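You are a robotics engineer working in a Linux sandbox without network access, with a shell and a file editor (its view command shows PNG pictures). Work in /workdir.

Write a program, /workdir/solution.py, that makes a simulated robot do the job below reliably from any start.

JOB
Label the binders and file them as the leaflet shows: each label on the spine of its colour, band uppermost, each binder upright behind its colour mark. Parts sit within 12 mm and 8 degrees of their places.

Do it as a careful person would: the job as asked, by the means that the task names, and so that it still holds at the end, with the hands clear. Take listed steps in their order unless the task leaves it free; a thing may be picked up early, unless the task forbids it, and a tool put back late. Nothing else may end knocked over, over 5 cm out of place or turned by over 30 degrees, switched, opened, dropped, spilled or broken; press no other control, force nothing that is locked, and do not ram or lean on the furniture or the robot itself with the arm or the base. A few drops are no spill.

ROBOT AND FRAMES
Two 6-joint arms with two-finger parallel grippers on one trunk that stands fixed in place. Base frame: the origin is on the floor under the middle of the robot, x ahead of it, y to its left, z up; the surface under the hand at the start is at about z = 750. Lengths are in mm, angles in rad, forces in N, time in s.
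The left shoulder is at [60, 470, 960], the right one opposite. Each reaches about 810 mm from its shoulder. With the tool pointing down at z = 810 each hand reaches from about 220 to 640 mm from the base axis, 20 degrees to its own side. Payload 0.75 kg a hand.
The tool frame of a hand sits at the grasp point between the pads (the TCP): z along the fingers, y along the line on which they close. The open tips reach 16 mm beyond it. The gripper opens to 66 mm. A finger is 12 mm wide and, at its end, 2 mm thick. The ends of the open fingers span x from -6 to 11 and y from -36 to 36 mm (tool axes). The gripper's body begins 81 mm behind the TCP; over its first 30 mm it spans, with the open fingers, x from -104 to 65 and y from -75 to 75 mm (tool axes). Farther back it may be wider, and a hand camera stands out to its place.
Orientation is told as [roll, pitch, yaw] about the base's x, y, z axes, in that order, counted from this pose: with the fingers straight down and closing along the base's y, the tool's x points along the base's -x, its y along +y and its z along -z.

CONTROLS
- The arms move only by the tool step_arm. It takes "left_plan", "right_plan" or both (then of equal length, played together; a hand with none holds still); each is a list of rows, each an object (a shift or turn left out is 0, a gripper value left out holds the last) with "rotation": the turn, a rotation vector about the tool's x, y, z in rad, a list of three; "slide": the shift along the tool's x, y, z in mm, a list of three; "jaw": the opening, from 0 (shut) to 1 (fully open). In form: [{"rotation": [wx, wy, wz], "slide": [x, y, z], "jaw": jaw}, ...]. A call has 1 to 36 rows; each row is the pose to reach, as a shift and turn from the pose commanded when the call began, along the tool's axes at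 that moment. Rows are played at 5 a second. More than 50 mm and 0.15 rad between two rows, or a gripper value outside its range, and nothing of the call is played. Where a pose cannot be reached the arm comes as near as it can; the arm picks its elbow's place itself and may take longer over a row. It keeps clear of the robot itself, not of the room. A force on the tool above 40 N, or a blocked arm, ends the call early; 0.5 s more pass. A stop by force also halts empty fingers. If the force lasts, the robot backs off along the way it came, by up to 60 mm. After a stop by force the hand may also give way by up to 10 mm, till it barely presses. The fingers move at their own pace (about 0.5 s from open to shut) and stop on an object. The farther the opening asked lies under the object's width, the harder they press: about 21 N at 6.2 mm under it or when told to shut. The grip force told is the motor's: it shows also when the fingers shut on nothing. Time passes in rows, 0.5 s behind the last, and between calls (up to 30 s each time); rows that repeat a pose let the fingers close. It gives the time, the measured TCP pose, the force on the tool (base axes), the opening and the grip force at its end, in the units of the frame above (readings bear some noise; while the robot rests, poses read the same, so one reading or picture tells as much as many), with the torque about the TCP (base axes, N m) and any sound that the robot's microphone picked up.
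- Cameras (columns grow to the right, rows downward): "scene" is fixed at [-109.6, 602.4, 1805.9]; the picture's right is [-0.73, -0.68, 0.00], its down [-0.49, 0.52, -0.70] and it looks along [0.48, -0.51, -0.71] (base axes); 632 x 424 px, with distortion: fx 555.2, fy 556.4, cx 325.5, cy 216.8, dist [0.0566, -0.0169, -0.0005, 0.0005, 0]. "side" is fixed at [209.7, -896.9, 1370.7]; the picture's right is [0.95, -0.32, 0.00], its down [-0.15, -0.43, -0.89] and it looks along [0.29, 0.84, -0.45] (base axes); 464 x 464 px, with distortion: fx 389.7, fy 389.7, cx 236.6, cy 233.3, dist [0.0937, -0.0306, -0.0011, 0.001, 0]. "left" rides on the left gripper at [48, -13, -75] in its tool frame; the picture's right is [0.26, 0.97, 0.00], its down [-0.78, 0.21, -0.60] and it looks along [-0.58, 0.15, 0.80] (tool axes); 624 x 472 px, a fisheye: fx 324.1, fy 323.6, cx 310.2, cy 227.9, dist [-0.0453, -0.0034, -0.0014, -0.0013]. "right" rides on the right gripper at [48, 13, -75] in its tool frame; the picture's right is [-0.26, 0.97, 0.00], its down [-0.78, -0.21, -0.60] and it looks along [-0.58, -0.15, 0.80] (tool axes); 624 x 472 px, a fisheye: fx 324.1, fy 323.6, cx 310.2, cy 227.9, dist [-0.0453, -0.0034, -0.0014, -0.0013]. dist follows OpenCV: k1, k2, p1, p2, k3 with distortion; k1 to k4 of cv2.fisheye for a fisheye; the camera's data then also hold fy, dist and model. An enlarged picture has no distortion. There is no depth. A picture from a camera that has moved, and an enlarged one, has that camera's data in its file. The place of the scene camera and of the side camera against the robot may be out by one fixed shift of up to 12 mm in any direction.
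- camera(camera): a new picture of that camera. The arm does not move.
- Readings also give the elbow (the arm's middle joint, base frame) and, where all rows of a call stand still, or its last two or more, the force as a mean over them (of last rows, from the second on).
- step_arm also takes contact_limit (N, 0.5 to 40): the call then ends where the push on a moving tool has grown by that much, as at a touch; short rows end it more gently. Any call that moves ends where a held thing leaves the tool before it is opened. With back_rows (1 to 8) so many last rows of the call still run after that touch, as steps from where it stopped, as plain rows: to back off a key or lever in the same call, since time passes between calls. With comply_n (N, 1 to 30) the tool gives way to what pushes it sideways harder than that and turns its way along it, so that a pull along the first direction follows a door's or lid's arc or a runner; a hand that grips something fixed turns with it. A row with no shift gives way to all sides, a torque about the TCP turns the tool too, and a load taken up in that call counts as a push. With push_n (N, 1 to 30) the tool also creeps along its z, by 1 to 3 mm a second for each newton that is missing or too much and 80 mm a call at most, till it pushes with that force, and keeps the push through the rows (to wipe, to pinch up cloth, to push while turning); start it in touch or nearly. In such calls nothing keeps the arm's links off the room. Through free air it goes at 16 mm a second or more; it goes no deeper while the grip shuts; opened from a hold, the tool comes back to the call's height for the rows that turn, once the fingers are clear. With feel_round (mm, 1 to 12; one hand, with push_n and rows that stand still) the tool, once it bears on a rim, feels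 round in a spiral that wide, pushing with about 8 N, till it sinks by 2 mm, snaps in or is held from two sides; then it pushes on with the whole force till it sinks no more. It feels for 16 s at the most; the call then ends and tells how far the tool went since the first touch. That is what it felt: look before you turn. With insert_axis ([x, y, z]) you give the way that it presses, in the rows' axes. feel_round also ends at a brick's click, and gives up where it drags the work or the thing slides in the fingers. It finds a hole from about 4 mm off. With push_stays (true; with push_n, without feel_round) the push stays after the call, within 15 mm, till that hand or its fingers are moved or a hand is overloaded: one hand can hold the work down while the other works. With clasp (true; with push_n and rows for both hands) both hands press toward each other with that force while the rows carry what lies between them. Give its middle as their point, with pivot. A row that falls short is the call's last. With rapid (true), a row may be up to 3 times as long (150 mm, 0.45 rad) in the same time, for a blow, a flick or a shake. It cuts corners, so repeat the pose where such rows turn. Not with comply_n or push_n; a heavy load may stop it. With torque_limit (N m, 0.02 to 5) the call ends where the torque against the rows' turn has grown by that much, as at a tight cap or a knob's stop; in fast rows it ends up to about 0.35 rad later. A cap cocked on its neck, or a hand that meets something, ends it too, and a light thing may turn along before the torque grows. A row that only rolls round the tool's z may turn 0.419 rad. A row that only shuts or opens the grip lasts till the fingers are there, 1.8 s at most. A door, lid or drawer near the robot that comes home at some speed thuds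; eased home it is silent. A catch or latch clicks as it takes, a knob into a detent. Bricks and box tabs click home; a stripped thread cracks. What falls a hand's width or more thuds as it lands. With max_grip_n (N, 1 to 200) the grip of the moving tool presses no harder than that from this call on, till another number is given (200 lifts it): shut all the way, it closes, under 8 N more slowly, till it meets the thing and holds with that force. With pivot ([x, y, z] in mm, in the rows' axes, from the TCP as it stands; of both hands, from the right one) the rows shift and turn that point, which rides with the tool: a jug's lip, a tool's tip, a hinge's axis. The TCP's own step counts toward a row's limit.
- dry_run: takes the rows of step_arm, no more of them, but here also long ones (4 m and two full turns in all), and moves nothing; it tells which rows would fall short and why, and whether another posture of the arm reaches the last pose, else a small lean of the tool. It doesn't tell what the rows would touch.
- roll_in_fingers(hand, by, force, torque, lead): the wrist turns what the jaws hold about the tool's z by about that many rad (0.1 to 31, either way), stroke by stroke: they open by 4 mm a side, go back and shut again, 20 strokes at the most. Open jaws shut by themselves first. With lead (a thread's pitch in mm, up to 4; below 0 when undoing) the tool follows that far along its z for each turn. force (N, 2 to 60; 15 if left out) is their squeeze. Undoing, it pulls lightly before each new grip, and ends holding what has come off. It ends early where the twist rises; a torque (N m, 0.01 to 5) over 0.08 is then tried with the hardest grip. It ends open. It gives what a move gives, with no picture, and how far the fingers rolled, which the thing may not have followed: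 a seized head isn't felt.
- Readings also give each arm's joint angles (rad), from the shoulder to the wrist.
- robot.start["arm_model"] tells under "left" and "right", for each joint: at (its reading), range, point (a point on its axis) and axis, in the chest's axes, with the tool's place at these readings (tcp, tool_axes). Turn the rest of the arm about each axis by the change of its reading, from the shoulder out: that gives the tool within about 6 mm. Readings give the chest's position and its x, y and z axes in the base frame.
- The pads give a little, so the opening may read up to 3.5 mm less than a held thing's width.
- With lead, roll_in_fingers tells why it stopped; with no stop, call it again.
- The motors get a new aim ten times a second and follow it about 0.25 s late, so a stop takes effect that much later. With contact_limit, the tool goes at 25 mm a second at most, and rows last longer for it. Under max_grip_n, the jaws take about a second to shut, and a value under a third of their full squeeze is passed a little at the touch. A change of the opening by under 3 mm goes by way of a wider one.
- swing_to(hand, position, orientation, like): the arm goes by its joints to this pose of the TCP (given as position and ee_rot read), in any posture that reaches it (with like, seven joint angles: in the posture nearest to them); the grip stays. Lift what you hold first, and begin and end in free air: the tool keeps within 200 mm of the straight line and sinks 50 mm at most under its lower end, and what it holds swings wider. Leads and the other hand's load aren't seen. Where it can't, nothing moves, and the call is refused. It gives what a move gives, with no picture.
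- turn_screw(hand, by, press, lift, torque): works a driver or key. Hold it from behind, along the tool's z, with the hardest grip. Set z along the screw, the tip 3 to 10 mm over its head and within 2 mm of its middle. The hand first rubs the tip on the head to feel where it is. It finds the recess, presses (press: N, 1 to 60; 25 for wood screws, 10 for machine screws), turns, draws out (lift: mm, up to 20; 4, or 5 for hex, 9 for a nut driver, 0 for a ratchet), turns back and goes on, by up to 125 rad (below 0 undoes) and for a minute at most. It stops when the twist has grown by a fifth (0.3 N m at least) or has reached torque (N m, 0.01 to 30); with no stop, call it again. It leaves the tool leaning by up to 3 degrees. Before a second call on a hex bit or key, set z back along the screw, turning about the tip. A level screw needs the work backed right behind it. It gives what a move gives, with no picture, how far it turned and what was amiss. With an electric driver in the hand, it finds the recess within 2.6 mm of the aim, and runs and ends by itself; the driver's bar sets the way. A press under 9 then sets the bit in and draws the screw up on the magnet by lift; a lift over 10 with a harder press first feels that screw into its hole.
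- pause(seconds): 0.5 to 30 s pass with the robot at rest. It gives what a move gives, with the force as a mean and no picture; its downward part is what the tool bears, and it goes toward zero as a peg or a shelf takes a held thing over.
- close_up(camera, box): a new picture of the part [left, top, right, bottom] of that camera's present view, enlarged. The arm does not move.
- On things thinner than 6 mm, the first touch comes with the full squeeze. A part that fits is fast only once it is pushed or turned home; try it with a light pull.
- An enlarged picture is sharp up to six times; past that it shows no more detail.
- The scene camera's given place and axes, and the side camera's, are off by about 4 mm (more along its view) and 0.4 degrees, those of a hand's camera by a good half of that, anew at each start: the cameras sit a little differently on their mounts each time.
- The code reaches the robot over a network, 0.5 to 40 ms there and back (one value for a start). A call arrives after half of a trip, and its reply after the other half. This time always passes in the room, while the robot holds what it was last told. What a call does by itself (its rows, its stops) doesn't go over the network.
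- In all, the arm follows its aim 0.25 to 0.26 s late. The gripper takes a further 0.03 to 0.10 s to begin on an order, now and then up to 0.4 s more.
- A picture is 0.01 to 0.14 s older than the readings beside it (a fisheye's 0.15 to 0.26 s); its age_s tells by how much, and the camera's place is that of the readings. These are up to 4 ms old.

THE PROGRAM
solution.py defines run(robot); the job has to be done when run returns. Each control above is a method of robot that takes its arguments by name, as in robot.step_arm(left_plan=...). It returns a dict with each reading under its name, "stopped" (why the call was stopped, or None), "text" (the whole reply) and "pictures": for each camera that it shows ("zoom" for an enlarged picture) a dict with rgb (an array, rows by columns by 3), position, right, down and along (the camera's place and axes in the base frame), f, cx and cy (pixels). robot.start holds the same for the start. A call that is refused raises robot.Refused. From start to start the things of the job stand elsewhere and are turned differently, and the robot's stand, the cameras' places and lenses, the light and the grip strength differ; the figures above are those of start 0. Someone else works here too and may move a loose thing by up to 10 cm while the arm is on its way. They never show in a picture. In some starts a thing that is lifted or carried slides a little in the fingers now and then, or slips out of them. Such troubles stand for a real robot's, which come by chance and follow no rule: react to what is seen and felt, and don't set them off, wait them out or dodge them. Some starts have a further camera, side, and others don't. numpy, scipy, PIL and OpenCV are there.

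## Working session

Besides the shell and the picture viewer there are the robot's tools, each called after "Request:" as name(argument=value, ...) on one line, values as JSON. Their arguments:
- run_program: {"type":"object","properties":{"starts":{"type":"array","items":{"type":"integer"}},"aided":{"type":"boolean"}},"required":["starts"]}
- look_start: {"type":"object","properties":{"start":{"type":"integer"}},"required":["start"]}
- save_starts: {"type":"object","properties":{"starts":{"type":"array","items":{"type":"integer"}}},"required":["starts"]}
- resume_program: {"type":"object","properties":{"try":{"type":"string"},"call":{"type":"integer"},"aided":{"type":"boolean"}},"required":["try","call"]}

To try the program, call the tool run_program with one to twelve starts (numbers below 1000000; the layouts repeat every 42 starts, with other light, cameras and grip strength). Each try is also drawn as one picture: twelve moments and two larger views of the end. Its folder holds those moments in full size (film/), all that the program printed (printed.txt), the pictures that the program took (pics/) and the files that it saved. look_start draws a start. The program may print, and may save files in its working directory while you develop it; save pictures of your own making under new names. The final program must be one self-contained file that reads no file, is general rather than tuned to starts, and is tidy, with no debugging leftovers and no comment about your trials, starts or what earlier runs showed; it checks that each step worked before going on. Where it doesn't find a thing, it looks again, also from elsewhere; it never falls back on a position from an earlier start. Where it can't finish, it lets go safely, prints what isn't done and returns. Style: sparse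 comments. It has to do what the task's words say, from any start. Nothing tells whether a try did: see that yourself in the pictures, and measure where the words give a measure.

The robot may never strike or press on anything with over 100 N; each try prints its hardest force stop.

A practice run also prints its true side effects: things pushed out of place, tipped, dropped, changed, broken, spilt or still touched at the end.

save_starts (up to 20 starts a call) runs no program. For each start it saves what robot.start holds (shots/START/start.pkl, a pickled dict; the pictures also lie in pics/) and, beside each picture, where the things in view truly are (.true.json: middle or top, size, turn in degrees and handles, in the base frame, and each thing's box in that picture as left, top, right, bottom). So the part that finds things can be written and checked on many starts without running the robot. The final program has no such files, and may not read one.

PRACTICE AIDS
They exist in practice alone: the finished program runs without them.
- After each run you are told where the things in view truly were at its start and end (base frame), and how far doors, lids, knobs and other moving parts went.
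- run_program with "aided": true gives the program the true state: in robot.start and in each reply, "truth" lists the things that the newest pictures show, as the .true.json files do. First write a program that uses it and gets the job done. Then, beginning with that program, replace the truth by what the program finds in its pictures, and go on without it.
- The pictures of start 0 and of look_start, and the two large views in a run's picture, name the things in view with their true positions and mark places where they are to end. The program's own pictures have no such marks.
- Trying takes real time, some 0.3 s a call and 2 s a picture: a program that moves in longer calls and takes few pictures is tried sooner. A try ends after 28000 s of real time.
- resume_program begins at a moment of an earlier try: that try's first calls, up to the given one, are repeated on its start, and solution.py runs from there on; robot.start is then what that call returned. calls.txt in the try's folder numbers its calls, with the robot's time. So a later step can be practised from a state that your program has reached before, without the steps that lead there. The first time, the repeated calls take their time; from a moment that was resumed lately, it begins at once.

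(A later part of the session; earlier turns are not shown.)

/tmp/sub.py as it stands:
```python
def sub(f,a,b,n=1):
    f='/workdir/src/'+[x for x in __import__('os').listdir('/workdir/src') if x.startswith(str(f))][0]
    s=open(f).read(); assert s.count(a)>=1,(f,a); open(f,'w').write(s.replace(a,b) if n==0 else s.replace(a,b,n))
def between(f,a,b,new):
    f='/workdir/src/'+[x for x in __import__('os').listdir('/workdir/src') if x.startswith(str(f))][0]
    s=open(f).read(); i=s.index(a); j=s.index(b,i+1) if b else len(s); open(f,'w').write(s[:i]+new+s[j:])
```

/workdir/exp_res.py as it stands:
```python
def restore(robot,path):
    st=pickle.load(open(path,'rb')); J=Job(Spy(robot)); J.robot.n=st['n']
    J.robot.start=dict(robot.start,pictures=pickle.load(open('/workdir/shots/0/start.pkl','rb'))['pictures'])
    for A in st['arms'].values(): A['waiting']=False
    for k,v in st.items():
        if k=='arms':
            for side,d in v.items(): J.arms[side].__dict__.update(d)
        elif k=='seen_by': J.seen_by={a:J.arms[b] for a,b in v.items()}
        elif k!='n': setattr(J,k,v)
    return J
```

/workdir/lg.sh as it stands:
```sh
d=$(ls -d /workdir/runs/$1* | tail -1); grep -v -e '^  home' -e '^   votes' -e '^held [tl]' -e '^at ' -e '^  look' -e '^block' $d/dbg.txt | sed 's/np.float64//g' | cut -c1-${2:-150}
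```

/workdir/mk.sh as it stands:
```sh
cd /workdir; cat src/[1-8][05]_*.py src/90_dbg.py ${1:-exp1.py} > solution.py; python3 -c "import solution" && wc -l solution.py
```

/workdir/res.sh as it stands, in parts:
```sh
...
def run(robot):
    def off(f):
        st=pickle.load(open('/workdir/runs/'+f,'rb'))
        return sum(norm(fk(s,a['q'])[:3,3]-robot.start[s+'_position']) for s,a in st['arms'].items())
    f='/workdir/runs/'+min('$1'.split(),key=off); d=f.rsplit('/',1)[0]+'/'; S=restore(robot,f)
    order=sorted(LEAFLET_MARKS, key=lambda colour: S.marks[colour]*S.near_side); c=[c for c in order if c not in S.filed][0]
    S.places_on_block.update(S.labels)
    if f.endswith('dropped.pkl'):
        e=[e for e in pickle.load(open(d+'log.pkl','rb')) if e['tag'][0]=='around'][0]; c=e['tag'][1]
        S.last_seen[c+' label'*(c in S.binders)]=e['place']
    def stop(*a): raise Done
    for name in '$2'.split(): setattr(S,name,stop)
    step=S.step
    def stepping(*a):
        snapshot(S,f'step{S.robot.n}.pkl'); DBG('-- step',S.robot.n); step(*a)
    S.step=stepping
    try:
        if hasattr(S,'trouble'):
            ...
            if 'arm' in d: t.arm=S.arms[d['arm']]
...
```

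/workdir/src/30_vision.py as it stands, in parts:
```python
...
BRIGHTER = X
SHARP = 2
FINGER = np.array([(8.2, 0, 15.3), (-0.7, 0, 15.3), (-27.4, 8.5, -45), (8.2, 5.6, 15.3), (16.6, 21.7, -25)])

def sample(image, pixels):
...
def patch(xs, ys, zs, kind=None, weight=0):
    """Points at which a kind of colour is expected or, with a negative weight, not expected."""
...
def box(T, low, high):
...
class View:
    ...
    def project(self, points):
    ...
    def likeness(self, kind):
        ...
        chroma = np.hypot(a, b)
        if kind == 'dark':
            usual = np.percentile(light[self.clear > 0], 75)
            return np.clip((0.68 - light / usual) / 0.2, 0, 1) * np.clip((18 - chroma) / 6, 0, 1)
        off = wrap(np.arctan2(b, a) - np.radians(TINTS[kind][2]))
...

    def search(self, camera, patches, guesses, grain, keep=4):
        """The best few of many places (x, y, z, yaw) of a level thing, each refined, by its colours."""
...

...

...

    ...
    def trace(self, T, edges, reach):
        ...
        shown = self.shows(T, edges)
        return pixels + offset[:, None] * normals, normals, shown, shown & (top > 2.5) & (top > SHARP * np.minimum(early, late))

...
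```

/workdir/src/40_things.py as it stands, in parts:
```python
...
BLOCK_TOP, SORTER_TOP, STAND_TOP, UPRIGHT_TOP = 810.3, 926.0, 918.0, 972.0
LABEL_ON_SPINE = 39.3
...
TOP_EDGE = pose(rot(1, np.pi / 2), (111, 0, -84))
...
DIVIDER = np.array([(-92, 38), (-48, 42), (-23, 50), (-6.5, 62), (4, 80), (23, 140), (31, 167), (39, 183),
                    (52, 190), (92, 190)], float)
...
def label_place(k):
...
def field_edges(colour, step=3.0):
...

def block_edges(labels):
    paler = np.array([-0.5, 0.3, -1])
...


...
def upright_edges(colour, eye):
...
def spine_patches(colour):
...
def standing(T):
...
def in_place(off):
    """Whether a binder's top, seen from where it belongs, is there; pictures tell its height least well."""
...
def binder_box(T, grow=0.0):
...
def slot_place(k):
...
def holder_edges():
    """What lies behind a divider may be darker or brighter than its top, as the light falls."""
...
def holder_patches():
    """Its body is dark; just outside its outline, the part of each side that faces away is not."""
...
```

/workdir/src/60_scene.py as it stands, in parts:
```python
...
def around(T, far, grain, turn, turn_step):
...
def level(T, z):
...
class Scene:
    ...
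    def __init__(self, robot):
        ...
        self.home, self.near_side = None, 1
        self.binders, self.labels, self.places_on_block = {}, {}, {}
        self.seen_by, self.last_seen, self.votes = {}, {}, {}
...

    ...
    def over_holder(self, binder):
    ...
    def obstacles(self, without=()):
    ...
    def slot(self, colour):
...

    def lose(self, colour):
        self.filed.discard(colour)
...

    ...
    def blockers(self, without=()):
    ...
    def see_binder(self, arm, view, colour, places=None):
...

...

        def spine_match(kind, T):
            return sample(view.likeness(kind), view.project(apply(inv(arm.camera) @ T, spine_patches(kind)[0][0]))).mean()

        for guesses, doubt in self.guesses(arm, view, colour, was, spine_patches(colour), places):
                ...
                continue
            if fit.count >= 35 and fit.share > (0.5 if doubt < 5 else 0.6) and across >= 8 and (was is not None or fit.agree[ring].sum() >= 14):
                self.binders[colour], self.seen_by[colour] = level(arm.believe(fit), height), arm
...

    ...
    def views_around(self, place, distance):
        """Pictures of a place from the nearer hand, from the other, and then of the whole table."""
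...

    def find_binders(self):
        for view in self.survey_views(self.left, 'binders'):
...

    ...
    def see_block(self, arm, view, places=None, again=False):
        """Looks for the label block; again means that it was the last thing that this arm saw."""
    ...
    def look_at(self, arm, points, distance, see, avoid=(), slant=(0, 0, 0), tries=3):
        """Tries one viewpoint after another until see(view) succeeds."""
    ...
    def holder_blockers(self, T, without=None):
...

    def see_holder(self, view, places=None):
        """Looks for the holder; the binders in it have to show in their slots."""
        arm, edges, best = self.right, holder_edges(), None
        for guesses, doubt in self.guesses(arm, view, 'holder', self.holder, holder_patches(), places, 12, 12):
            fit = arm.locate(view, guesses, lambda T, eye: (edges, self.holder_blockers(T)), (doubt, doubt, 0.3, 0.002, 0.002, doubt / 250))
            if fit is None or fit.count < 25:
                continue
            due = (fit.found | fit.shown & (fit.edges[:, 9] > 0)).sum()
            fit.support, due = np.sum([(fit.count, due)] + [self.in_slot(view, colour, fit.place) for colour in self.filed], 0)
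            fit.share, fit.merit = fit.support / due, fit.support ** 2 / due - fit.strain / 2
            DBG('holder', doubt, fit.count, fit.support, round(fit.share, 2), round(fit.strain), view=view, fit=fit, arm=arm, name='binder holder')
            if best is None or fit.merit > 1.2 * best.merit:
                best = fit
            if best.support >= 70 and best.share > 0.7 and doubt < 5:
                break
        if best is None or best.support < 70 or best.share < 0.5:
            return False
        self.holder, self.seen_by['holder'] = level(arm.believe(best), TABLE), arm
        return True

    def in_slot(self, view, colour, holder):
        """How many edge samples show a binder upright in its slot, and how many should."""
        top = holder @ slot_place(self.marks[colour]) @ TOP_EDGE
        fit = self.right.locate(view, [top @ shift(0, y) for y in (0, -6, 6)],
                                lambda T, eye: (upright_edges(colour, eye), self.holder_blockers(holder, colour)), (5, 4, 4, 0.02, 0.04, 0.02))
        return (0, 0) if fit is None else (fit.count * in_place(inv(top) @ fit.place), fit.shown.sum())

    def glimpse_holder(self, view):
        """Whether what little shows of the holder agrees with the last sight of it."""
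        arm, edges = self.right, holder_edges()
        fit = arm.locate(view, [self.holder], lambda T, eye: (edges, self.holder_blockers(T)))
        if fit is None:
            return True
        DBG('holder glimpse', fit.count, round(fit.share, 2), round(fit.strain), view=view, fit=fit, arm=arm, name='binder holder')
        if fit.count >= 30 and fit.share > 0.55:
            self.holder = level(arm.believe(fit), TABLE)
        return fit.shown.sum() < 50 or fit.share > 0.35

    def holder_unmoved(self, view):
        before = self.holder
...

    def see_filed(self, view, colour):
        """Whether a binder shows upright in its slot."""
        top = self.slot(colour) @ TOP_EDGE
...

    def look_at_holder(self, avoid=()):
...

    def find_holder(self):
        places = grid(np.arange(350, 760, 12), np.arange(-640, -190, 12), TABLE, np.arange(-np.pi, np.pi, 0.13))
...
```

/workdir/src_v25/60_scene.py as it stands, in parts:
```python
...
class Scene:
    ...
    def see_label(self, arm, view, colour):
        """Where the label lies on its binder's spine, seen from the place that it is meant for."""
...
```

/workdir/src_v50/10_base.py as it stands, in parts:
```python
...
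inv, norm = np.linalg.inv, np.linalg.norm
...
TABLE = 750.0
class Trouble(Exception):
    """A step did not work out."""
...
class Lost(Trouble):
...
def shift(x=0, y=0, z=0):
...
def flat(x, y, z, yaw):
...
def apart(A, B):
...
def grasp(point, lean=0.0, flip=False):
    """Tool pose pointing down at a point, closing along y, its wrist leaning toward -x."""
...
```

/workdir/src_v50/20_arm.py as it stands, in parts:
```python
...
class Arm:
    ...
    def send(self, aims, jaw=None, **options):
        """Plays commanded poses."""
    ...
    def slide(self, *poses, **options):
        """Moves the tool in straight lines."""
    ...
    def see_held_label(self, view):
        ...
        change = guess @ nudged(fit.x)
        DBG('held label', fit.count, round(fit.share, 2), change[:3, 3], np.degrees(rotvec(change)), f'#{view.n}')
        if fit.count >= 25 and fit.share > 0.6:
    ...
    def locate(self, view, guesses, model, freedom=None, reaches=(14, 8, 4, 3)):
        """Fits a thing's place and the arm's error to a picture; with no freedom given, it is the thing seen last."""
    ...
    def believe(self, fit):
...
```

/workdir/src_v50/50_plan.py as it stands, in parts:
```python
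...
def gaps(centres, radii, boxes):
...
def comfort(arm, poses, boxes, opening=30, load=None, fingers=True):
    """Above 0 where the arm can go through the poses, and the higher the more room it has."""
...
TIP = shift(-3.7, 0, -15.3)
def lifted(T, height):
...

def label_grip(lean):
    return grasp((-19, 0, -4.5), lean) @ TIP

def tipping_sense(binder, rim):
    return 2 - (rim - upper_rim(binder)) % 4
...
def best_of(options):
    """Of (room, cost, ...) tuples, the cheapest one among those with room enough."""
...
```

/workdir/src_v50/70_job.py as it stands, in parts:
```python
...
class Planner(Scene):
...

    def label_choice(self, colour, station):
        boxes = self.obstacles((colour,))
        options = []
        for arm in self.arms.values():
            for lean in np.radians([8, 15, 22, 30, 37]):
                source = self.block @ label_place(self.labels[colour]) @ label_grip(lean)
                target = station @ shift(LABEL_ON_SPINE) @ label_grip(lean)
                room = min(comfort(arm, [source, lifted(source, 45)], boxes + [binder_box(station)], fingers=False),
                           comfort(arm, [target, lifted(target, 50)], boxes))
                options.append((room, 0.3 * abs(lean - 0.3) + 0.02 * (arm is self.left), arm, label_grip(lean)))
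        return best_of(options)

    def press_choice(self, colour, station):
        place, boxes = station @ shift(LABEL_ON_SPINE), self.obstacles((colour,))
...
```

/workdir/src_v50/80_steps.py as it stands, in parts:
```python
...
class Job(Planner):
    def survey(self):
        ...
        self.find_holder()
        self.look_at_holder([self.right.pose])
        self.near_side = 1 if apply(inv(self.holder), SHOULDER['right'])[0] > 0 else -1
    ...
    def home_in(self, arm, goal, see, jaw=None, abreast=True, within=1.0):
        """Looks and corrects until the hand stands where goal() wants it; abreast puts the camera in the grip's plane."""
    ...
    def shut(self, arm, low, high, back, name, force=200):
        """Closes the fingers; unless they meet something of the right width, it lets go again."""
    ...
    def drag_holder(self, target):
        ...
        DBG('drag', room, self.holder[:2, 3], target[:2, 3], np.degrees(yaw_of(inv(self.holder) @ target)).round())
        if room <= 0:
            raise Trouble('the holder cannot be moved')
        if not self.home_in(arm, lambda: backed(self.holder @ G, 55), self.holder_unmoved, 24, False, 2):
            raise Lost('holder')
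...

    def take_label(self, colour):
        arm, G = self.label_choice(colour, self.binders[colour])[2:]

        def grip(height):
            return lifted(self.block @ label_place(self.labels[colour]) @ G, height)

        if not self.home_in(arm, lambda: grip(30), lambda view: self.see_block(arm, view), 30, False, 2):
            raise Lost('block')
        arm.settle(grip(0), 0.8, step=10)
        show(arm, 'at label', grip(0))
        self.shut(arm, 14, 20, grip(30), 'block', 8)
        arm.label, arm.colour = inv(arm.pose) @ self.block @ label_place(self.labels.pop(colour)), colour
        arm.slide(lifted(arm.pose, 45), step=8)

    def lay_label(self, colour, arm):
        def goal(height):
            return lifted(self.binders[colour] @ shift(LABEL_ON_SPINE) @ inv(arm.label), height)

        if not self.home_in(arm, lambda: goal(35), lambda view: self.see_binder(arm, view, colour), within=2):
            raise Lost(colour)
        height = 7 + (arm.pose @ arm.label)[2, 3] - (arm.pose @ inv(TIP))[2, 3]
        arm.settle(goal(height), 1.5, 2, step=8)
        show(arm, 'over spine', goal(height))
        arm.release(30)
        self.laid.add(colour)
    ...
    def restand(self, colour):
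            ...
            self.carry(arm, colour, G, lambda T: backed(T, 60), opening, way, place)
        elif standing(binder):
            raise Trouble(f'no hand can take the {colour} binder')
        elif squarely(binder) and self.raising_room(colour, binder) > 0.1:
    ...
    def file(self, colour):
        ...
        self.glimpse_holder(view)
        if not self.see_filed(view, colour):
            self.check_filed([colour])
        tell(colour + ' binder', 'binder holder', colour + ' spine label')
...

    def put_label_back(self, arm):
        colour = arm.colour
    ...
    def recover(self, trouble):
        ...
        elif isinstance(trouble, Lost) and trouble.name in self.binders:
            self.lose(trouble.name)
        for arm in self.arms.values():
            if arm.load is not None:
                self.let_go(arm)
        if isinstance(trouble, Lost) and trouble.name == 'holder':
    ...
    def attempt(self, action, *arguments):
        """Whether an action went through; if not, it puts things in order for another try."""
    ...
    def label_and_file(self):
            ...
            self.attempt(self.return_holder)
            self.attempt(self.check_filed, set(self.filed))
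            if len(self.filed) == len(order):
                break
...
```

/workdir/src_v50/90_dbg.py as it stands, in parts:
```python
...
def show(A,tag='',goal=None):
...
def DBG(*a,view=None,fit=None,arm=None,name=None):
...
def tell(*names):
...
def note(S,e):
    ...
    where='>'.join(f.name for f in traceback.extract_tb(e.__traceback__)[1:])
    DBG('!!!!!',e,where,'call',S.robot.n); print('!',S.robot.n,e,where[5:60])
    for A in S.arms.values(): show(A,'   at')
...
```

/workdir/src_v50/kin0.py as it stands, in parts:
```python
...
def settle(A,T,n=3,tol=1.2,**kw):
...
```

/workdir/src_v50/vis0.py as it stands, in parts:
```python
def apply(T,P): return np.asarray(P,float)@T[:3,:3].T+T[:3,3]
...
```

```bash
cd /workdir; python3 - <<'E'
exec(open('/tmp/sub.py').read())
sub(30,"SHARP * np","2 * np"); sub(30,"SHARP = 2\n","")
E
export OMP_NUM_THREADS=1 OPENBLAS_NUM_THREADS=1; python3 /tmp/h2.py moved v | cut -c1-110; bash lg.sh 051_start70 170 | grep -e 'binder holder' -e '!!' -e '^entering' -e '^down r' -e '^drag' | sed -n '14,48p' | cut -c1-130
```

```text
67 ok 56 wrong 18 time 1.1 rms [2.5 5.2 1. ]
026_1 23 0  WRONG [36.  1. -1.] 4/103/103/0.55/1 10/112/112/0.59/1 21/92/92/0.51/2
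026_10 287 2  miss  21/90/160/0.43/0
026_2 32 0  WRONG [37. -2.  0.] 4/141/141/0.73/1
026_2 144 0 L miss  
026_20 697 5  miss  10/48/161/0.39/0 21/55/115/0.44/0
026_25 408 3  miss  10/33/33/0.4/1 21/68/68/0.55/0
026_25 514 3 L miss  10/30/64/0.52/0 21/26/26/0.31/0
026_25 646 5  WRONG [-65.  -3.   2.] 10/53/122/0.41/0 21/78/167/0.59/0
026_5 488 3 L miss  
026_5 717 5 L WRONG [ 8. -7.  1.] 21/63/535/0.8/0
026_7 631 5  WRONG [34. 10.  1.] 10/47/307/0.55/0 21/33/108/0.22/0
026_7 756 6  miss  
051_42 732 6  WRONG [-33.  -1.   2.] 4/35/548/0.57/2 10/36/526/0.54/1 21/63/304/0.32/0
051_42 1300 6  WRONG [-12. -16.   2.] 10/31/427/0.39/0 21/30/805/0.68/0
051_46 24 0  WRONG [35. -2. -0.] 4/217/217/0.7/2
051_46 1119 5  WRONG [ -6. -17.   1.] 10/95/540/0.68/1 21/98/544/0.7/0
051_46 1185 5  WRONG [  3. -18.   3.] 21/86/633/0.92/0
051_46 1251 5  WRONG [-38. -12.   0.] 4/46/493/0.72/0
051_48 799 6  miss  21/98/460/0.36/1
051_55 120 0 L WRONG [17. 21. -3.] 4/180/180/0.77/12
051_58 1319 5 L WRONG [-11.   1.   0.] 21/50/681/0.68/0
051_58 1404 5  miss  10/35/300/0.36/2 21/71/390/0.41/1
051_58 1460 5  miss  10/55/472/0.48/2 21/77/390/0.41/1
051_70 198 0 L WRONG [  1. -16.  -4.] 4/98/98/0.55/1 10/107/107/0.55/0 21/140/140/0.57/0
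051_70 359 1  WRONG [41.  7.  0.] 4/64/237/0.54/1 10/216/397/0.78/1 21/125/297/0.68/0
051_70 365 1  WRONG [35. -4.  0.] 4/81/103/0.3/7 10/108/131/0.38/2 21/213/303/0.66/1
051_70 816 4 L WRONG [-12.  -1.  -0.] 4/138/233/0.36/4 10/157/367/0.65/1 21/147/368/0.64/0
051_70 839 4  miss  21/57/228/0.39/0
051_70 1003 6  WRONG [26. -4. -0.] 4/52/634/0.55/0 10/49/631/0.55/0
entering r 573.7 [ 526.6 -306.  1023.4] e [-2.1  0.1  1.3] 0.2 F [-11.6  -3.8  -5. ] o 21.5 21.9   
down r 577.2 [ 528.1 -309.1  973. ] e [-0.6 -0.1 -0.1] 0.3 F [8.8 2.5 3.6] o 21.5 22.3   
   true ('purple binder', [526.0, -315.0, 867.0], -1.0, 0) ('binder holder', [471.0, -312.0, 845.0], -1.0, 0) ('purple spine label
down r 697.9 [301.3 -88.  961.9] e [-0.1  0.7  4.8] 1.2 F [0.1 0.5 5.4] o 21.5 21.7   
   true ('green binder', [483.0, -411.0, 957.0], -1.0, 0) ('binder holder', [471.0, -312.0, 845.0], -1.0, 0) 
entering r 765.8 [ 488.  -300.5 1019.1] e [-0.2 -0.2 -0.9] 0.3 F [-9.1 -6.1 -6. ] o 21.5 21.9   
down r 768.4 [ 487.4 -303.5  972.8] e [-0.7 -0.2  1.7] 0.6 F [4.3 2.6 5.9] o 21.5 22.0   
   true ('green binder', [488.0, -310.0, 867.0], -1.0, 0) ('binder holder', [471.0, -312.0, 845.0], -1.0, 0) ('green spine label',
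down r 891.5 [302.7 -87.  962.3] e [1.6 3.5 4.2] 0.8 F [0.2 0.4 5.6] o 21.5 21.5   
   true ('yellow binder', [444.0, -412.0, 955.0], -2.0, 1) ('binder holder', [471.0, -312.0, 845.0], -1.0, 0) 
entering r 940.7 [ 451.2 -306.1 1016.8] e [ 0.5 -1.5  0. ] 0.2 F [-8.5 -3.1 -5.7] o 21.5 22.0   
down r 943.5 [ 451.3 -307.   970. ] e [0.7 0.7 2.2] 0.3 F [-0.5  1.4  0.8] o 21.5 21.6   
   true ('yellow binder', [452.0, -313.0, 867.0], -2.0, 0) ('binder holder', [471.0, -312.0, 845.0], -1.0, 0) ('yellow spine label
down r 1068.4 [303.1 -87.  964.7] e [1.7 1.7 6.2] 1.2 F [-3.4 -2.6  9. ] o 21.5 22.0   
   true ('blue binder', [410.0, -421.0, 952.0], -1.0, 1) ('binder holder', [471.0, -312.0, 845.0], -1.0, 0) 
entering r 1114.3 [ 410.3 -317.8 1023.5] e [-0.5 -0.1 -0.7] 0.3 F [-7.2 -4.2 -3.9] o 21.5 21.9   
!! blocked entry 
!!!!! the holder is not where it was step>file call 825 
down r 1149.1 [ 263.9 -331.2  975.4] e [ 1.5  0.3 -0.5] 0.3 F [-1.5  0.   8.1] o 21.5 21.8   
   true ('blue binder', [415.0, -411.0, 946.0], -1.0, 1) ('binder holder', [471.0, -312.0, 845.0], -1.0, 0) 
entering r 1197.9 [ 413.5 -305.4 1022. ] e [ 0.2  1.7 -1.4] 0.1 F [9.2 5.3 0.7] o 21.5 22.3   
down r 1200.7 [ 413.4 -310.3  977.5] e [ 0.1 -0.2  3.1] 0.4 F [0.6 1.9 3.2] o 21.5 22.3   
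   true ('blue binder', [415.0, -315.0, 867.0], -1.0, 0) ('binder holder', [471.0, -312.0, 845.0], -1.0, 0) ('blue spine label', [
down r 1320.9 [301.2 -87.6 960.2] e [-0.2  1.4  2.6] 0.6 F [-0.1 -0.2  5.1] o 21.8 22.2   
   true ('red binder', [372.0, -408.0, 956.0], -1.0, 0) ('binder holder', [471.0, -312.0, 845.0], -1.0, 0) 
entering r 1380.8 [ 368.5 -305.8 1021.6] e [-0.6 -0.  -0.6] 0.2 F [-6.3 -3.9 -5.1] o 21.5 21.9   
down r 1383.3 [ 368.4 -307.8  975.3] e [-0.6  1.   2.1] 0.5 F [0.9 1.2 7.9] o 21.5 21.9   
   true ('red binder', [376.0, -309.0, 867.0], -2.0, 0) ('binder holder', [471.0, -312.0, 845.0], -1.0, 0) ('red spine label', [37
!!!!! the holder is not where it was step>file call 1061 
down r 1499.6 [ 436.4 -508.6  962.8] e [ 1.2  0.1 -0.9] 0.8 F [ 1.7 -0.3  3.1] o 21.8 22.4   
!!!!! the holder is not to be seen recover>find_holder call 1095 
!!!!! the holder is not where it was step>file call 1122 
down r 1576.6 [ 552.1 -506.6  977.2] e [ 6.7  9.1 15.5] 3.1 F [ 8.   4.4 27.4] o 22.0 21.9   
!!!!! the holder is not where it was step>file call 1181 
down r 1658.0 [ 462.8 -525.   972.6] e [ 0.6 -0.5 -0.4] 0.6 F [ 2.6 -1.   4.2] o 21.5 21.8   
```

```bash
cd /workdir; cat runs/051_start*/dbg.txt | grep '^label' | awk 'NR%2==0' | sed 's/label [a-z]* //; s/ *#.*//' | tr -s ' ' | tr '\n' ';'; echo; grep -h '^held label' runs/051_start*/dbg.txt | sed 's/held label//' | tr -d '[]' | awk '{a=$3*$3+$5*$5; if (a>25 || $7*$7>64 || $8*$8>9 || $2<0.6) print}' | head -20; sed -n '/^def over/,/^def /p;/^def comfort/,/^def /p' src/[45]0_*.py
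```

```text
56 1.0 [-0.9 -0.1] -0.4;56 1.0 [1.3 1.2] -0.3;56 1.0 [-2.2 0.9] -0.3;56 1.0 [0.1 0.2] -0.0;56 1.0 [-0.5 0.1] -0.1;56 1.0 [-1.9 -0.4] 0.0;56 1.0 [-0.9 -0.8] -0.2;56 1.0 [-1.2 0.2] -0.7;56 1.0 [-2. 0.5] -0.0;56 1.0 [-1.2 0.5] -0.2;56 1.0 [-1.3 -0.5] -0.2;56 1.0 [-2.6 -0.2] -0.4;56 1.0 [-0.8 0.1] 0.2;56 1.0 [ 0. -0.3] 0.3;56 1.0 [-1.6 -0.4] 0.6;56 1.0 [-2.2 1.1] -0.6;56 1.0 [-1.5 -0.2] 0.6;56 1.0 [-0.9 -0.3] 0.4;56 1.0 [-0.6 0.8] -0.2;56 1.0 [-3.4 1.4] -0.6;56 1.0 [-6. 0.8] -0.3;56 1.0 [-3.1 0.6] -0.7;56 1.0 [-3.1 -0.3] -0.4;56 1.0 [-1.3 0.1] -0.2;56 1.0 [-2.5 -0.8] 0.4;56 1.0 [-0.4 0.1] -0.4;56 1.0 [-1.7 -0.5] 0.0;56 1.0 [-0.8 -1.2] -0.1;56 1.0 [-3. -1.3] 0.3;56 1.0 [-3.1 -0.1] -0.1;56 1.0 [-1. -0.2] -0.6;56 1.0 [-3.4 0.8] -0.8;56 1.0 [-0.6 -1. ] -0.5;56 1.0 [-1.7 -1.3] -0.1;56 1.0 [ 0.4 -0.9] -0.5;56 1.0 [1.2 0.3] 0.3;
 40 1.0  5.7  1.  -0.4  0.1 -1.  -0.2 #512 
 48 1.0  4.9 -0.4 -1.  -0.  -1.6  0.  #630 
def over(T, boxes, margin=0):
    """Whether a binder's middle is over any of the boxes."""
    return gaps((T @ MIDDLE)[None, :3, 3] * (1, 1, 0) + TABLE * Z, 0, boxes).min() <= margin


def in_place(off):
def comfort(arm, poses, boxes, opening=30, load=None, fingers=True):
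    """Above 0 where the arm can go through the poses, and the higher the more room it has."""
    q = arm.ik(poses)
    room = min(slack(q).min() / 0.35, (q[:, 4].min() - 0.25) / 0.3)
    if room < 0 or (len(q) > 1 and np.abs(np.diff(q, axis=0)).max() > 2.5):
        return min(room, -0.01)
    return min(room, gaps(*balls(arm, q, opening, load, fingers), boxes).min() / 25, 1.0)


def lever(arm, poses):
```

```bash
cd /workdir; python3 - <<'E'
exec(open('/tmp/sub.py').read())
between(60,"    def see_holder(self","    def glimpse_holder",'''    def see_holder(self, view, places=None):
        """Looks for the holder; the binders in it have to show in their slots."""
        arm, edges = self.right, holder_edges()

        def better(best, guesses, doubt, factor):
            fit = arm.locate(view, guesses, lambda T, eye: (edges, self.holder_blockers(T)), (doubt, doubt, 0.3, 0.002, 0.002, doubt / 250))
            if fit is None or fit.count < 25:
                return best
            due = (fit.found | fit.shown & (fit.edges[:, 9] > 0)).sum()
            fit.support, due = np.sum([(fit.count, due)] + [self.in_slot(view, colour, fit.place) for colour in self.filed], 0)
            fit.share, fit.merit = fit.support / due, fit.support ** 2 / due - fit.strain / 2
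            DBG('holder', doubt, fit.count, fit.support, round(fit.share, 2), round(fit.strain), view=view, fit=fit, arm=arm, name='binder holder')
            return fit if best is None or fit.merit > factor * best.merit else best

        best = None
        for guesses, doubt in self.guesses(arm, view, 'holder', self.holder, holder_patches(), places, 12, 12):
            best = better(best, guesses, doubt, 1.2)
            if best is not None and best.support >= 70 and best.share > 0.9:
                break
        if best is not None and best.share <= 0.9:
            best = better(best, [best.place @ shift(x) for x in (-37, 37)], 9, 1.2)
        if best is None or best.support < 70 or best.share < 0.5:
            return False
        self.holder, self.seen_by['holder'] = level(arm.believe(best), TABLE), arm
        return True

    def in_slot(self, view, colour, holder):
        """How many edge samples show a binder upright in its slot, and how many should."""
        top = holder @ slot_place(self.marks[colour]) @ TOP_EDGE
        fit = self.right.locate(view, [top @ shift(0, y, z) for z in (0, 20) for y in (0, -6, 6)],
                                lambda T, eye: (upright_edges(colour, eye), self.holder_blockers(holder, colour)), (5, 4, 4, 0.02, 0.04, 0.02))
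        return (0, 0) if fit is None else (fit.count * in_place(inv(top) @ fit.place), fit.shown.sum())

    def see_filed(self, view, colour):
        count, due = self.in_slot(view, colour, self.holder)
        DBG('filed', colour, count, due)
        return count >= max(30, 0.45 * due)

''')
between(60,'''    def see_filed(self, view, colour):
        """Whether''',"    def find_holder",'''    def look_at_holder(self, see=None):
        points = apply(self.holder, [(x, y, z) for x in (-110, -40, 40, 110) for y, z in DIVIDER[[0, 3, 5, 7, 9]]])
        return self.look_at(self.right, points, 290 + 10 * len(self.filed), see or self.holder_unmoved, slant=0.1 * len(self.filed) * self.holder[:3, 1])

''')
sub(80,"self.look_at_holder([self.right.pose])","self.look_at_holder(avoid=[self.right.pose])")
sub(60,"def look_at_holder(self, see=None):","def look_at_holder(self, see=None, avoid=()):")
sub(60,"290 + 10 * len(self.filed), see or self.holder_unmoved, slant=0.1 * len(self.filed) * self.holder[:3, 1])","290 + 10 * len(self.filed), see or self.holder_unmoved, avoid,\n                            0.08 * len(self.filed) * self.holder[:3, 1])")
between(80,"        if not self.see_filed(view, colour):\n            self.check","    def put_label_back",'''        if not (self.see_filed(view, colour) or self.look_at_holder(lambda view: self.see_holder(view) and self.see_filed(view, colour))):
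            self.binders[colour] = self.slot(colour)
            raise Lost(colour)
        tell(colour + ' binder', 'binder holder', colour + ' spine label')

''')
sub(80,"            self.attempt(self.check_filed, set(self.filed))\n","")
sub(80,"""        elif standing(binder):
            raise Trouble(f'no hand can take the {colour} binder')""","""        elif standing(binder) or self.over_holder(binder):
            self.lose(colour)
            raise Trouble(f'no hand can take the {colour} binder')""")
sub(80,"""        if room <= 0:
            raise Trouble(f'the {colour} binder lies""","""        if room <= 0:
            self.lose(colour)
            raise Trouble(f'the {colour} binder lies""")

# loose labels
sub(60,"self.binders, self.labels, self.places_on_block = {}, {}, {}","self.binders, self.labels, self.loose, self.places_on_block = {}, {}, {}, {}")
sub(40,"def block_edges(labels):",'''def label_patches(colour):
    return [patch([19, 24, 29], [-5, 0, 5], 0, colour, 1), patch(np.arange(-26, 11, 9), [-4, 4], 0, colour, -0.4),
            patch(np.arange(-26, 11, 9), [-4, 4], 0, 'white', 0.5), patch([24, 40], [-16, 16], 0, colour, -0.5)]


def block_edges(labels):''')
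sub(30,"""        if kind == 'dark':
            usual = np.percentile(light[self.clear > 0], 75)
            return np.clip((0.68 - light / usual) / 0.2, 0, 1) * np.clip((18 - chroma) / 6, 0, 1)""","""        if kind in ('dark', 'white'):
            light = light / np.percentile(light[self.clear > 0], 75)
            return np.clip((0.68 - light if kind == 'dark' else light - 0.9) / 0.2, 0, 1) * np.clip((18 - chroma) / 6, 0, 1)""")
sub(60,"    def find_binders(self):",'''    def see_label(self, arm, view, colour, places=None):
        """Looks for a label that lies loose and face up."""
        for guesses, doubt in self.guesses(arm, view, colour + ' label', self.loose.get(colour), label_patches(colour), places, 6):
            fit = arm.locate(view, guesses, lambda T, eye: (field_edges(colour, 2), self.blockers()), (doubt, doubt, 0.3, 0.002, 0.002, 0.15), (8, 5, 3))
            if fit is not None: DBG('loose', colour, doubt, fit.count, round(fit.share, 2), fit.place[:3, 3], view=view, fit=fit, arm=arm, name=colour + ' spine label')
            if fit is not None and fit.count >= 36 and fit.share > 0.75:
                self.loose[colour], self.seen_by[colour + ' label'] = level(arm.believe(fit), guesses[0][2, 3]), arm
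                return True
        return False

    def find_label(self, colour):
        """Looks for a fallen label on the block, on the spine of its binder and on the table."""
        place, binder = self.last_seen[colour + ' label'][:3, 3], self.binders[colour]
        near = around(flat(*place[:2], 0, 0), 150, 6, np.pi, 0.2)
        on_block = gaps(near[:, :3] + BLOCK_TOP * Z, 0, [box(self.block, (-59, -115, -1), (33, 115, 1))])[:, 0] <= 0
        on_spine = gaps(near[:, :3] + binder[2, 3] * Z, 0, [binder_box(binder, 3)])[:, 0] <= 0
        levels = [near[where] + (0, 0, z, 0) for where, z in ((on_block, BLOCK_TOP), (on_spine, binder[2, 3]), (~on_spine, TABLE)) if where.any()]
        for arm, view in self.views_around(place, 260):
            if any(self.see_label(arm, view, colour, places) for places in levels):
                return
        raise Trouble(f'the {colour} label is not to be seen')

    def find_binders(self):''')
E
sed -n '/^def gaps/,/^def /p;/^def first_good/,/^def /p;/^def best_of/,/^def /p' src/50_plan.py; grep -n "self.labels" src/[78]0*.py | cut -c1-170
```

```text
def gaps(centres, radii, boxes):
    out = []
    for T, half in boxes:
        beyond = np.abs((centres - T[:3, 3]) @ T[:3, :3]) - half
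        out.append((norm(np.maximum(beyond, 0), axis=-1) + np.minimum(beyond.max(-1), 0) - radii).min(-1))
    return np.stack(out, -1)


def comfort(arm, poses, boxes, opening=30, load=None, fingers=True):
def best_of(options):
    """Of (room, cost, ...) tuples, the cheapest one among those with room enough."""
    return max(options, key=lambda option: min(option[0], 0.7) - option[1])


def by_cost(costs, things):
def first_good(options):
    """As best_of, for options that come cheapest first."""
    best = next(options, (-1, 0))
    for option in options:
        if min(best[0], 0.7) - best[1] >= 0.7 - option[1]:
            break
        best = best_of([best, option])
    return best


def binder_room(T, boxes):
src/70_job.py:32:                source = self.block @ label_place(self.labels[colour]) @ label_grip(lean)
src/70_job.py:55:                       *[self.label_choice] * (colour in self.labels)):
src/80_steps.py:134:            return lifted(self.block @ label_place(self.labels[colour]) @ G, height)
src/80_steps.py:141:        arm.label, arm.colour = inv(arm.pose) @ self.block @ label_place(self.labels.pop(colour)), colour
src/80_steps.py:346:        self.labels[colour] = k
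src/80_steps.py:372:        elif colour in self.labels:
```

```bash
cd /workdir; python3 - <<'E'
exec(open('/tmp/sub.py').read())
between(60,'    def find_label(self',"    def find_binders(self):",'''    def find_label(self, colour):
        """Looks for a fallen label on the block and on the table."""
        place = self.last_seen[colour + ' label'][:3, 3]
        near = around(flat(*place[:2], BLOCK_TOP, 0), 150, 6, np.pi, 0.2)
        on_block = near[gaps(near[:, None, :3], 0, [box(self.block, (-59, -115, -1), (33, 115, 1))])[:, 0] <= 0]
        for arm, view in self.views_around(place, 260):
            if any(self.see_label(arm, view, colour, places) for places in (on_block, near + (TABLE - BLOCK_TOP) * np.eye(4)[2]) if len(places)):
                return
        raise Trouble(f'the {colour} label is not to be seen')

''')
sub(60,"    def lose(self, colour):",'''    def label_source(self, colour):
        return self.loose[colour] if colour in self.loose else self.block @ label_place(self.labels[colour])

    def lose(self, colour):''')
between(50,"def label_grip(lean):","def tipping_sense",'''LABEL_GRIPS = [(0.3 * abs(lean - 0.3), grasp((-19, 0, -4.5), lean) @ TIP) for lean in np.radians([8, 15, 22, 30, 37])]
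LOOSE_GRIPS = [(abs(lean), grasp((-8, 0, 0), lean, flip) @ TIP) for lean in (0, 0.15, -0.15, 0.3, -0.3) for flip in (False, True)]


''')
between(70,"    def label_choice(","    def press_choice",'''    def label_choice(self, colour, station):
        boxes, options = self.obstacles((colour,)), []
        for arm, (cost, G) in product(self.arms.values(), LOOSE_GRIPS if colour in self.loose else LABEL_GRIPS):
            source, target = self.label_source(colour) @ G, station @ shift(LABEL_ON_SPINE) @ G
            room = min(comfort(arm, [source, lifted(source, 45)], boxes + [binder_box(station)], fingers=False),
                       comfort(arm, [target, lifted(target, 50)], boxes))
            options.append((room, cost + 0.02 * (arm is self.left), arm, G))
        return best_of(options)

''')
sub(70,"*[self.label_choice] * (colour in self.labels)):","*[self.label_choice] * (colour in self.labels or colour in self.loose)):")
between(80,"    def take_label(self","    def lay_label",'''    def take_label(self, colour):
        """Pinches a label by its edges; one that lies loose, with the fingertips pressed down beside it."""
        (arm, G), loose = self.label_choice(colour, self.binders[colour])[2:], colour in self.loose
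        name = colour + ' label' if loose else 'block'

        def grip(height):
            return lifted(self.label_source(colour) @ G, height)

        def see(view):
            return self.see_label(arm, view, colour) if loose else self.see_block(arm, view)

        if not self.home_in(arm, lambda: grip(30), see, 30, False, 2):
            raise Lost(name)
        arm.settle(grip(5 * loose), 0.8, step=10)
        if loose:
            arm.slide(grip(-4), step=3)
            arm.send([arm.aim] * 8, 0, max_grip_n=8)
        show(arm, 'at label', grip(0))
        self.shut(arm, 14, 20, grip(30), name, 8)
        arm.label, arm.colour = inv(arm.pose) @ self.label_source(colour), colour
        del (self.loose if loose else self.labels)[colour]
        arm.slide(lifted(arm.pose, 45), step=8)

''')
sub(80,"""        elif colour in self.labels:
            self.take_label(colour)
        elif colour not in self.laid:
            raise Trouble(f'the {colour} label is lost')""","""        elif colour in self.labels or colour in self.loose:
            self.take_label(colour)
        elif colour not in self.laid:
            self.find_label(colour)""")
sub(80,"""            self.lose(trouble.name)
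""","""            self.lose(trouble.name)
        elif isinstance(trouble, Lost) and trouble.name.endswith('label'):
            self.last_seen[trouble.name] = self.loose.pop(trouble.name.split()[0])
""")
E
sed -i "s/    DBG('!!!!!',e,where,'call',S.robot.n); print('!',S.robot.n,e,where\[5:60\])/    DBG('!!!!!',e,where,'call',S.robot.n); NOTES.append(f'{S.robot.n} {str(e)[4:40]}')/; s/^def dump(): .*/NOTES=[]\ndef dump():\n    pickle.dump(LOG,open('log.pkl','wb'))\n    if NOTES: print('!',len(NOTES),'; '.join(NOTES[:7]))/" src/90_dbg.py; tail -14 src/90_dbg.py | head -8
bash res.sh "030_start29/dropped.pkl" "stand_upright"
```

```text
    if NOTES: print('!',len(NOTES),'; '.join(NOTES[:7]))
def snapshot(S,name):
    import copy
    st={k:v for k,v in S.__dict__.items() if k not in('robot','arms','left','right','seen_by') and not callable(v)}
    st['arms']={k:{a:b for a,b in A.__dict__.items() if a not in('robot','reply')} for k,A in S.arms.items()}
    st['seen_by']={k:A.side for k,A in S.seen_by.items()}; st['n']=S.robot.n
    pickle.dump(st,open(name,'wb'))
def note(S,e):
2484 solution.py
```

Request:
resume_program(try="030_start29", call=71, aided=true)

```text
start 29: the program ran to its end; ended at 124 s after 17 calls; force stops 0; side effects: lb label green is still touched; picture: runs/052_start29/film.png
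truly, at the start (base frame, mm): binder holder middle [527.0, -385.0, 845.0], turned -49.0 degrees; red binder middle [465.0, 201.0, 842.0], turned -113.0 degrees; red spine label middle [503.0, -30.0, 810.0], turned -109.0 degrees; blue binder middle [517.0, 322.0, 842.0], turned -113.0 degrees; blue spine label middle [468.0, -133.0, 810.0], turned -109.0 degrees; yellow binder middle [431.0, 120.0, 842.0], turned -113.0 degrees; yellow spine label middle [515.0, 4.0, 810.0], turned -109.0 degrees; green binder middle [500.0, 282.0, 842.0], turned -113.0 degrees; green spine label middle [456.0, -167.0, 810.0], turned -109.0 degrees; purple binder middle [448.0, 160.0, 842.0], turned -113.0 degrees; purple spine label middle [491.0, -64.0, 810.0], turned -109.0 degrees; orange binder middle [482.0, 241.0, 842.0], turned -113.0 degrees; orange spine label middle [480.0, -99.0, 810.0], turned -109.0 degrees; slotted sorter middle [474.0, 221.0, 775.0], turned -113.0 degrees; label block middle [510.0, -90.0, 780.0], turned -109.0 degrees
truly, at the end (base frame, mm): binder holder middle [527.0, -385.0, 845.0], turned -49.0 degrees; red binder middle [465.0, 201.0, 842.0], turned -113.0 degrees; red spine label middle [503.0, -30.0, 810.0], turned -109.0 degrees; blue binder middle [517.0, 322.0, 842.0], turned -113.0 degrees; blue spine label middle [468.0, -133.0, 810.0], turned -109.0 degrees; yellow binder middle [431.0, 120.0, 842.0], turned -113.0 degrees; yellow spine label middle [515.0, 4.0, 810.0], turned -109.0 degrees; green binder middle [500.0, 282.0, 842.0], turned -113.0 degrees; green spine label middle [265.0, -101.0, 953.0], turned -168.0 degrees; purple binder middle [448.0, 160.0, 842.0], turned -113.0 degrees; purple spine label middle [491.0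, -64.0, 810.0], turned -109.0 degrees; orange binder middle [276.0, -64.0, 834.0], turned -168.0 degrees; orange spine label middle [370.0, -87.0, 750.0], turned -142.0 degrees; label block middle [510.0, -90.0, 780.0], turned -109.0 degrees; slotted sorter middle [474.0, 221.0, 775.0], turned -113.0 degrees
all last):
  File "solution.py", line 2480, in run
    S.finish(c,[k for k in order if k!=c and k not in S.filed]); print('filed',S.filed)
    ~~~~~~~~^^^^^^^^^^^^^^^^^^^^^^^^^^^^^^^^^^^^^^^^^^^^^^^^^^^
  File "solution.py", line 2372, in finish
    troubles += not self.attempt(self.step, colour, later)
                    ~~~~~~~~~~~~^^^^^^^^^^^^^^^^^^^^^^^^^^
  File "solution.py", line 2359, in attempt
    action(*arguments)
    ~~~~~~^^^^^^^^^^^^
  File "solution.py", line 2473, in stepping
    snapshot(S,f'step{S.robot.n}.pkl'); DBG('-- step',S.robot.n); step(*a)
                                                                  ~~~~^^^^
  File "solution.py", line 2292, in step
    self.put_label_back(holding)
    ~~~~~~~~~~~~~~~~~~~^^^^^^^^^
  File "solution.py", line 2274, in put_label_back
    k = self.places_on_block[colour]
        ~~~~~~~~~~~~~~~~~~~~^^^^^^^^
KeyError: 'orange'

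! 1 88 orange binder is not where it was
```

```bash
cd /workdir; cat runs/052*/dbg.txt | sed 's/np.float64//g' | cut -c1-150 | head -60
```

```text
-- step 71 
loose orange 21 56 1.0 [ 464.5 -169.4  810.3] | err [ 94.5 -82.4] 32.7 #74
-- step 74 
loose orange 4 56 1.0 [ 464.2 -169.6  810.3] | err [ 94.2 -82.6] 32.6 #77
  home 2.8 0.6 
at label r 117.9 [ 461.6 -168.1  826.9] e [1.4 0.  1.3] 0.8 F [-0.8 -0.5 10.4] o 17.6 6.5   
-- step 85 
held label 38 1.0 [1.  0.6 0. ] [ 0.1 -2.3  0.2] #88 
binder orange 10 33 1.0 0 10 0 | err [8.  0.8] -0.0 #88
binder orange 21 5 0.08 3 0 0 | err [ 29.4 -42.7] 22.2 #88
!!!!! the orange binder is not where it was stepping>step>lay_label call 88 
   at l 102.1 [ 331.8  429.6 1173.4]  F [ 4.5 -1.3  4. ] o 43.9 0.1   
   at r 124.1 [272.8 -98.5 969. ]  F [1.6 1.1 3.3] o 17.6 6.6   
-- step 88 
```

```bash
cd /workdir; python3 - <<'E'
exec(open('/tmp/sub.py').read())
sub(60,"""            if fit is not None and fit.count >= 36 and fit.share > 0.75:
""","""            if fit is None or any(apart(self.label_source(other), fit.place)[0] < 10 for other in self.labels):
                continue
            if fit.count >= 36 and fit.share > 0.75 and view.tint(colour, inv(arm.camera) @ fit.place, label_patches(colour)) > 0.3:
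""")
sub(60,"""        def spine_match(kind, T):
            return sample(view.likeness(kind), view.project(apply(inv(arm.camera) @ T, spine_patches(kind)[0][0]))).mean()
""","""        def spine_match(kind, T):
            return view.tint(kind, inv(arm.camera) @ T, spine_patches(kind))
""")
sub(30,"    def search(self, camera","""    def tint(self, colour, T, patches):
        \"\"\"How well the first of the patches shows a colour.\"\"\"
        return sample(self.likeness(colour), self.project(apply(T, patches[0][0]))).mean()

    def search(self, camera""")
sub(60,"if fit.count >= 35 and fit.share > (0.5 if doubt < 5 else 0.6) and across >= 8","if fit.count * fit.share >= 22 and fit.share > (0.5 if doubt < 5 else 0.6) and across >= 8")
E
sed -i 's/    S.places_on_block.update(S.labels)/    S.places_on_block.update(S.labels); S.places_on_block.setdefault(c,(set(range(6))-set(S.labels.values()) or {0}).pop())/' res.sh; bash res.sh "030_start29/dropped.pkl" "stand_upright"
```

```text
2490 solution.py
```

Request:
resume_program(try="030_start29", call=71, aided=true)

```text
start 29: the program ran to its end; ended at 156 s after 46 calls; force stops 0; side effects: none; picture: runs/053_start29/film.png
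truly, at the start (base frame, mm): binder holder middle [527.0, -385.0, 845.0], turned -49.0 degrees; red binder middle [465.0, 201.0, 842.0], turned -113.0 degrees; red spine label middle [503.0, -30.0, 810.0], turned -109.0 degrees; blue binder middle [517.0, 322.0, 842.0], turned -113.0 degrees; blue spine label middle [468.0, -133.0, 810.0], turned -109.0 degrees; yellow binder middle [431.0, 120.0, 842.0], turned -113.0 degrees; yellow spine label middle [515.0, 4.0, 810.0], turned -109.0 degrees; green binder middle [500.0, 282.0, 842.0], turned -113.0 degrees; green spine label middle [456.0, -167.0, 810.0], turned -109.0 degrees; purple binder middle [448.0, 160.0, 842.0], turned -113.0 degrees; purple spine label middle [491.0, -64.0, 810.0], turned -109.0 degrees; orange binder middle [482.0, 241.0, 842.0], turned -113.0 degrees; orange spine label middle [480.0, -99.0, 810.0], turned -109.0 degrees; slotted sorter middle [474.0, 221.0, 775.0], turned -113.0 degrees; label block middle [510.0, -90.0, 780.0], turned -109.0 degrees
truly, at the end (base frame, mm): binder holder middle [527.0, -385.0, 845.0], turned -49.0 degrees; red binder middle [465.0, 201.0, 842.0], turned -113.0 degrees; red spine label middle [503.0, -30.0, 810.0], turned -109.0 degrees; blue binder middle [517.0, 322.0, 842.0], turned -113.0 degrees; blue spine label middle [468.0, -133.0, 810.0], turned -109.0 degrees; yellow binder middle [431.0, 120.0, 842.0], turned -113.0 degrees; yellow spine label middle [515.0, 4.0, 810.0], turned -109.0 degrees; green binder middle [500.0, 282.0, 842.0], turned -113.0 degrees; green spine label middle [456.0, -167.0, 810.0], turned -109.0 degrees; purple binder middle [448.0, 160.0, 842.0], turned -113.0 degrees; purple spine label middle [491.0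, -64.0, 810.0], turned -109.0 degrees; orange binder middle [277.0, -64.0, 834.0], turned -168.0 degrees; orange spine label middle [284.0, -100.0, 918.0], turned -168.0 degrees; label block middle [510.0, -90.0, 780.0], turned -109.0 degrees; slotted sorter middle [474.0, 221.0, 775.0], turned -113.0 degrees
reached 117
```

```bash
cd /workdir; cat runs/053*/dbg.txt | sed 's/np.float64//g' | cut -c1-150 | head -60
```

```text
-- step 71 
loose orange 21 56 1.0 [ 464.4 -169.7  810.3] | err [ 94.4 -82.7] 32.1 #74
loose orange 21 56 1.0 [379.1 -88.9 750. ] | err [ 9.1 -1.9] -0.1 #74
-- step 74 
loose orange 4 56 1.0 [379.4 -88.9 750. ] | err [ 9.4 -1.9] 0.1 #77
  home 2.4 0.5 
at label r 120.2 [380.1 -85.4 767.3] e [2.  1.9 2.8] 0.7 F [-3.1 -3.9 11.6] o 17.3 8.1   
-- step 85 
held label 40 1.0 [-0.5  1.7  0.9] [ 0.2 -2.5  0. ] #88 
binder orange 10 36 1.0 0 11 0 | err [8.1 0.9] 0.0 #88
  home 4.0 3.1 
over spine r 130.8 [290.7 -98.3 937.4] e [-1.5  2.1 -1.9] 0.3 F [ 4.5  7.7 -0.8] o 17.3 8.4   
-- step 94 
binder orange 4 90 1.0 0 36 0 | err [8.2 1. ] 0.1 #97
label orange 56 1.0 [-2.4 -0.9] -0.1  #97
pressed r 140.7 [ 295.2 -100.8  934.9] e [3.3 2.  1.6] 1.1 F [ 2.3 -0.5 16.7] o 0.0 25.0   
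pressed r 146.1 [291.9 -78.9 934.9] e [4.6 2.4 1.6] 1.6 F [ 2.4  3.  15. ] o 0.0 25.4   
pressed r 151.9 [ 302.  -122.8  934.9] e [5.6 1.6 1.6] 1.5 F [ 1.5  2.4 15.2] o 0.0 25.0   
binder orange 4 41 0.46 0 9 0 | err [7.7 0.7] 0.2 #117
binder orange 10 90 1.0 0 36 0 | err [ 6.9 -0.5] 0.1 #117
label orange 56 1.0 [-2.8 -0.7] 0.1  #117
   true ('orange spine label', [284.0, -100.0, 918.0], -168.0, 0) ('orange binder', [277.0, -64.0, 834.0], -168.0, 90) 
-- step 117 
```

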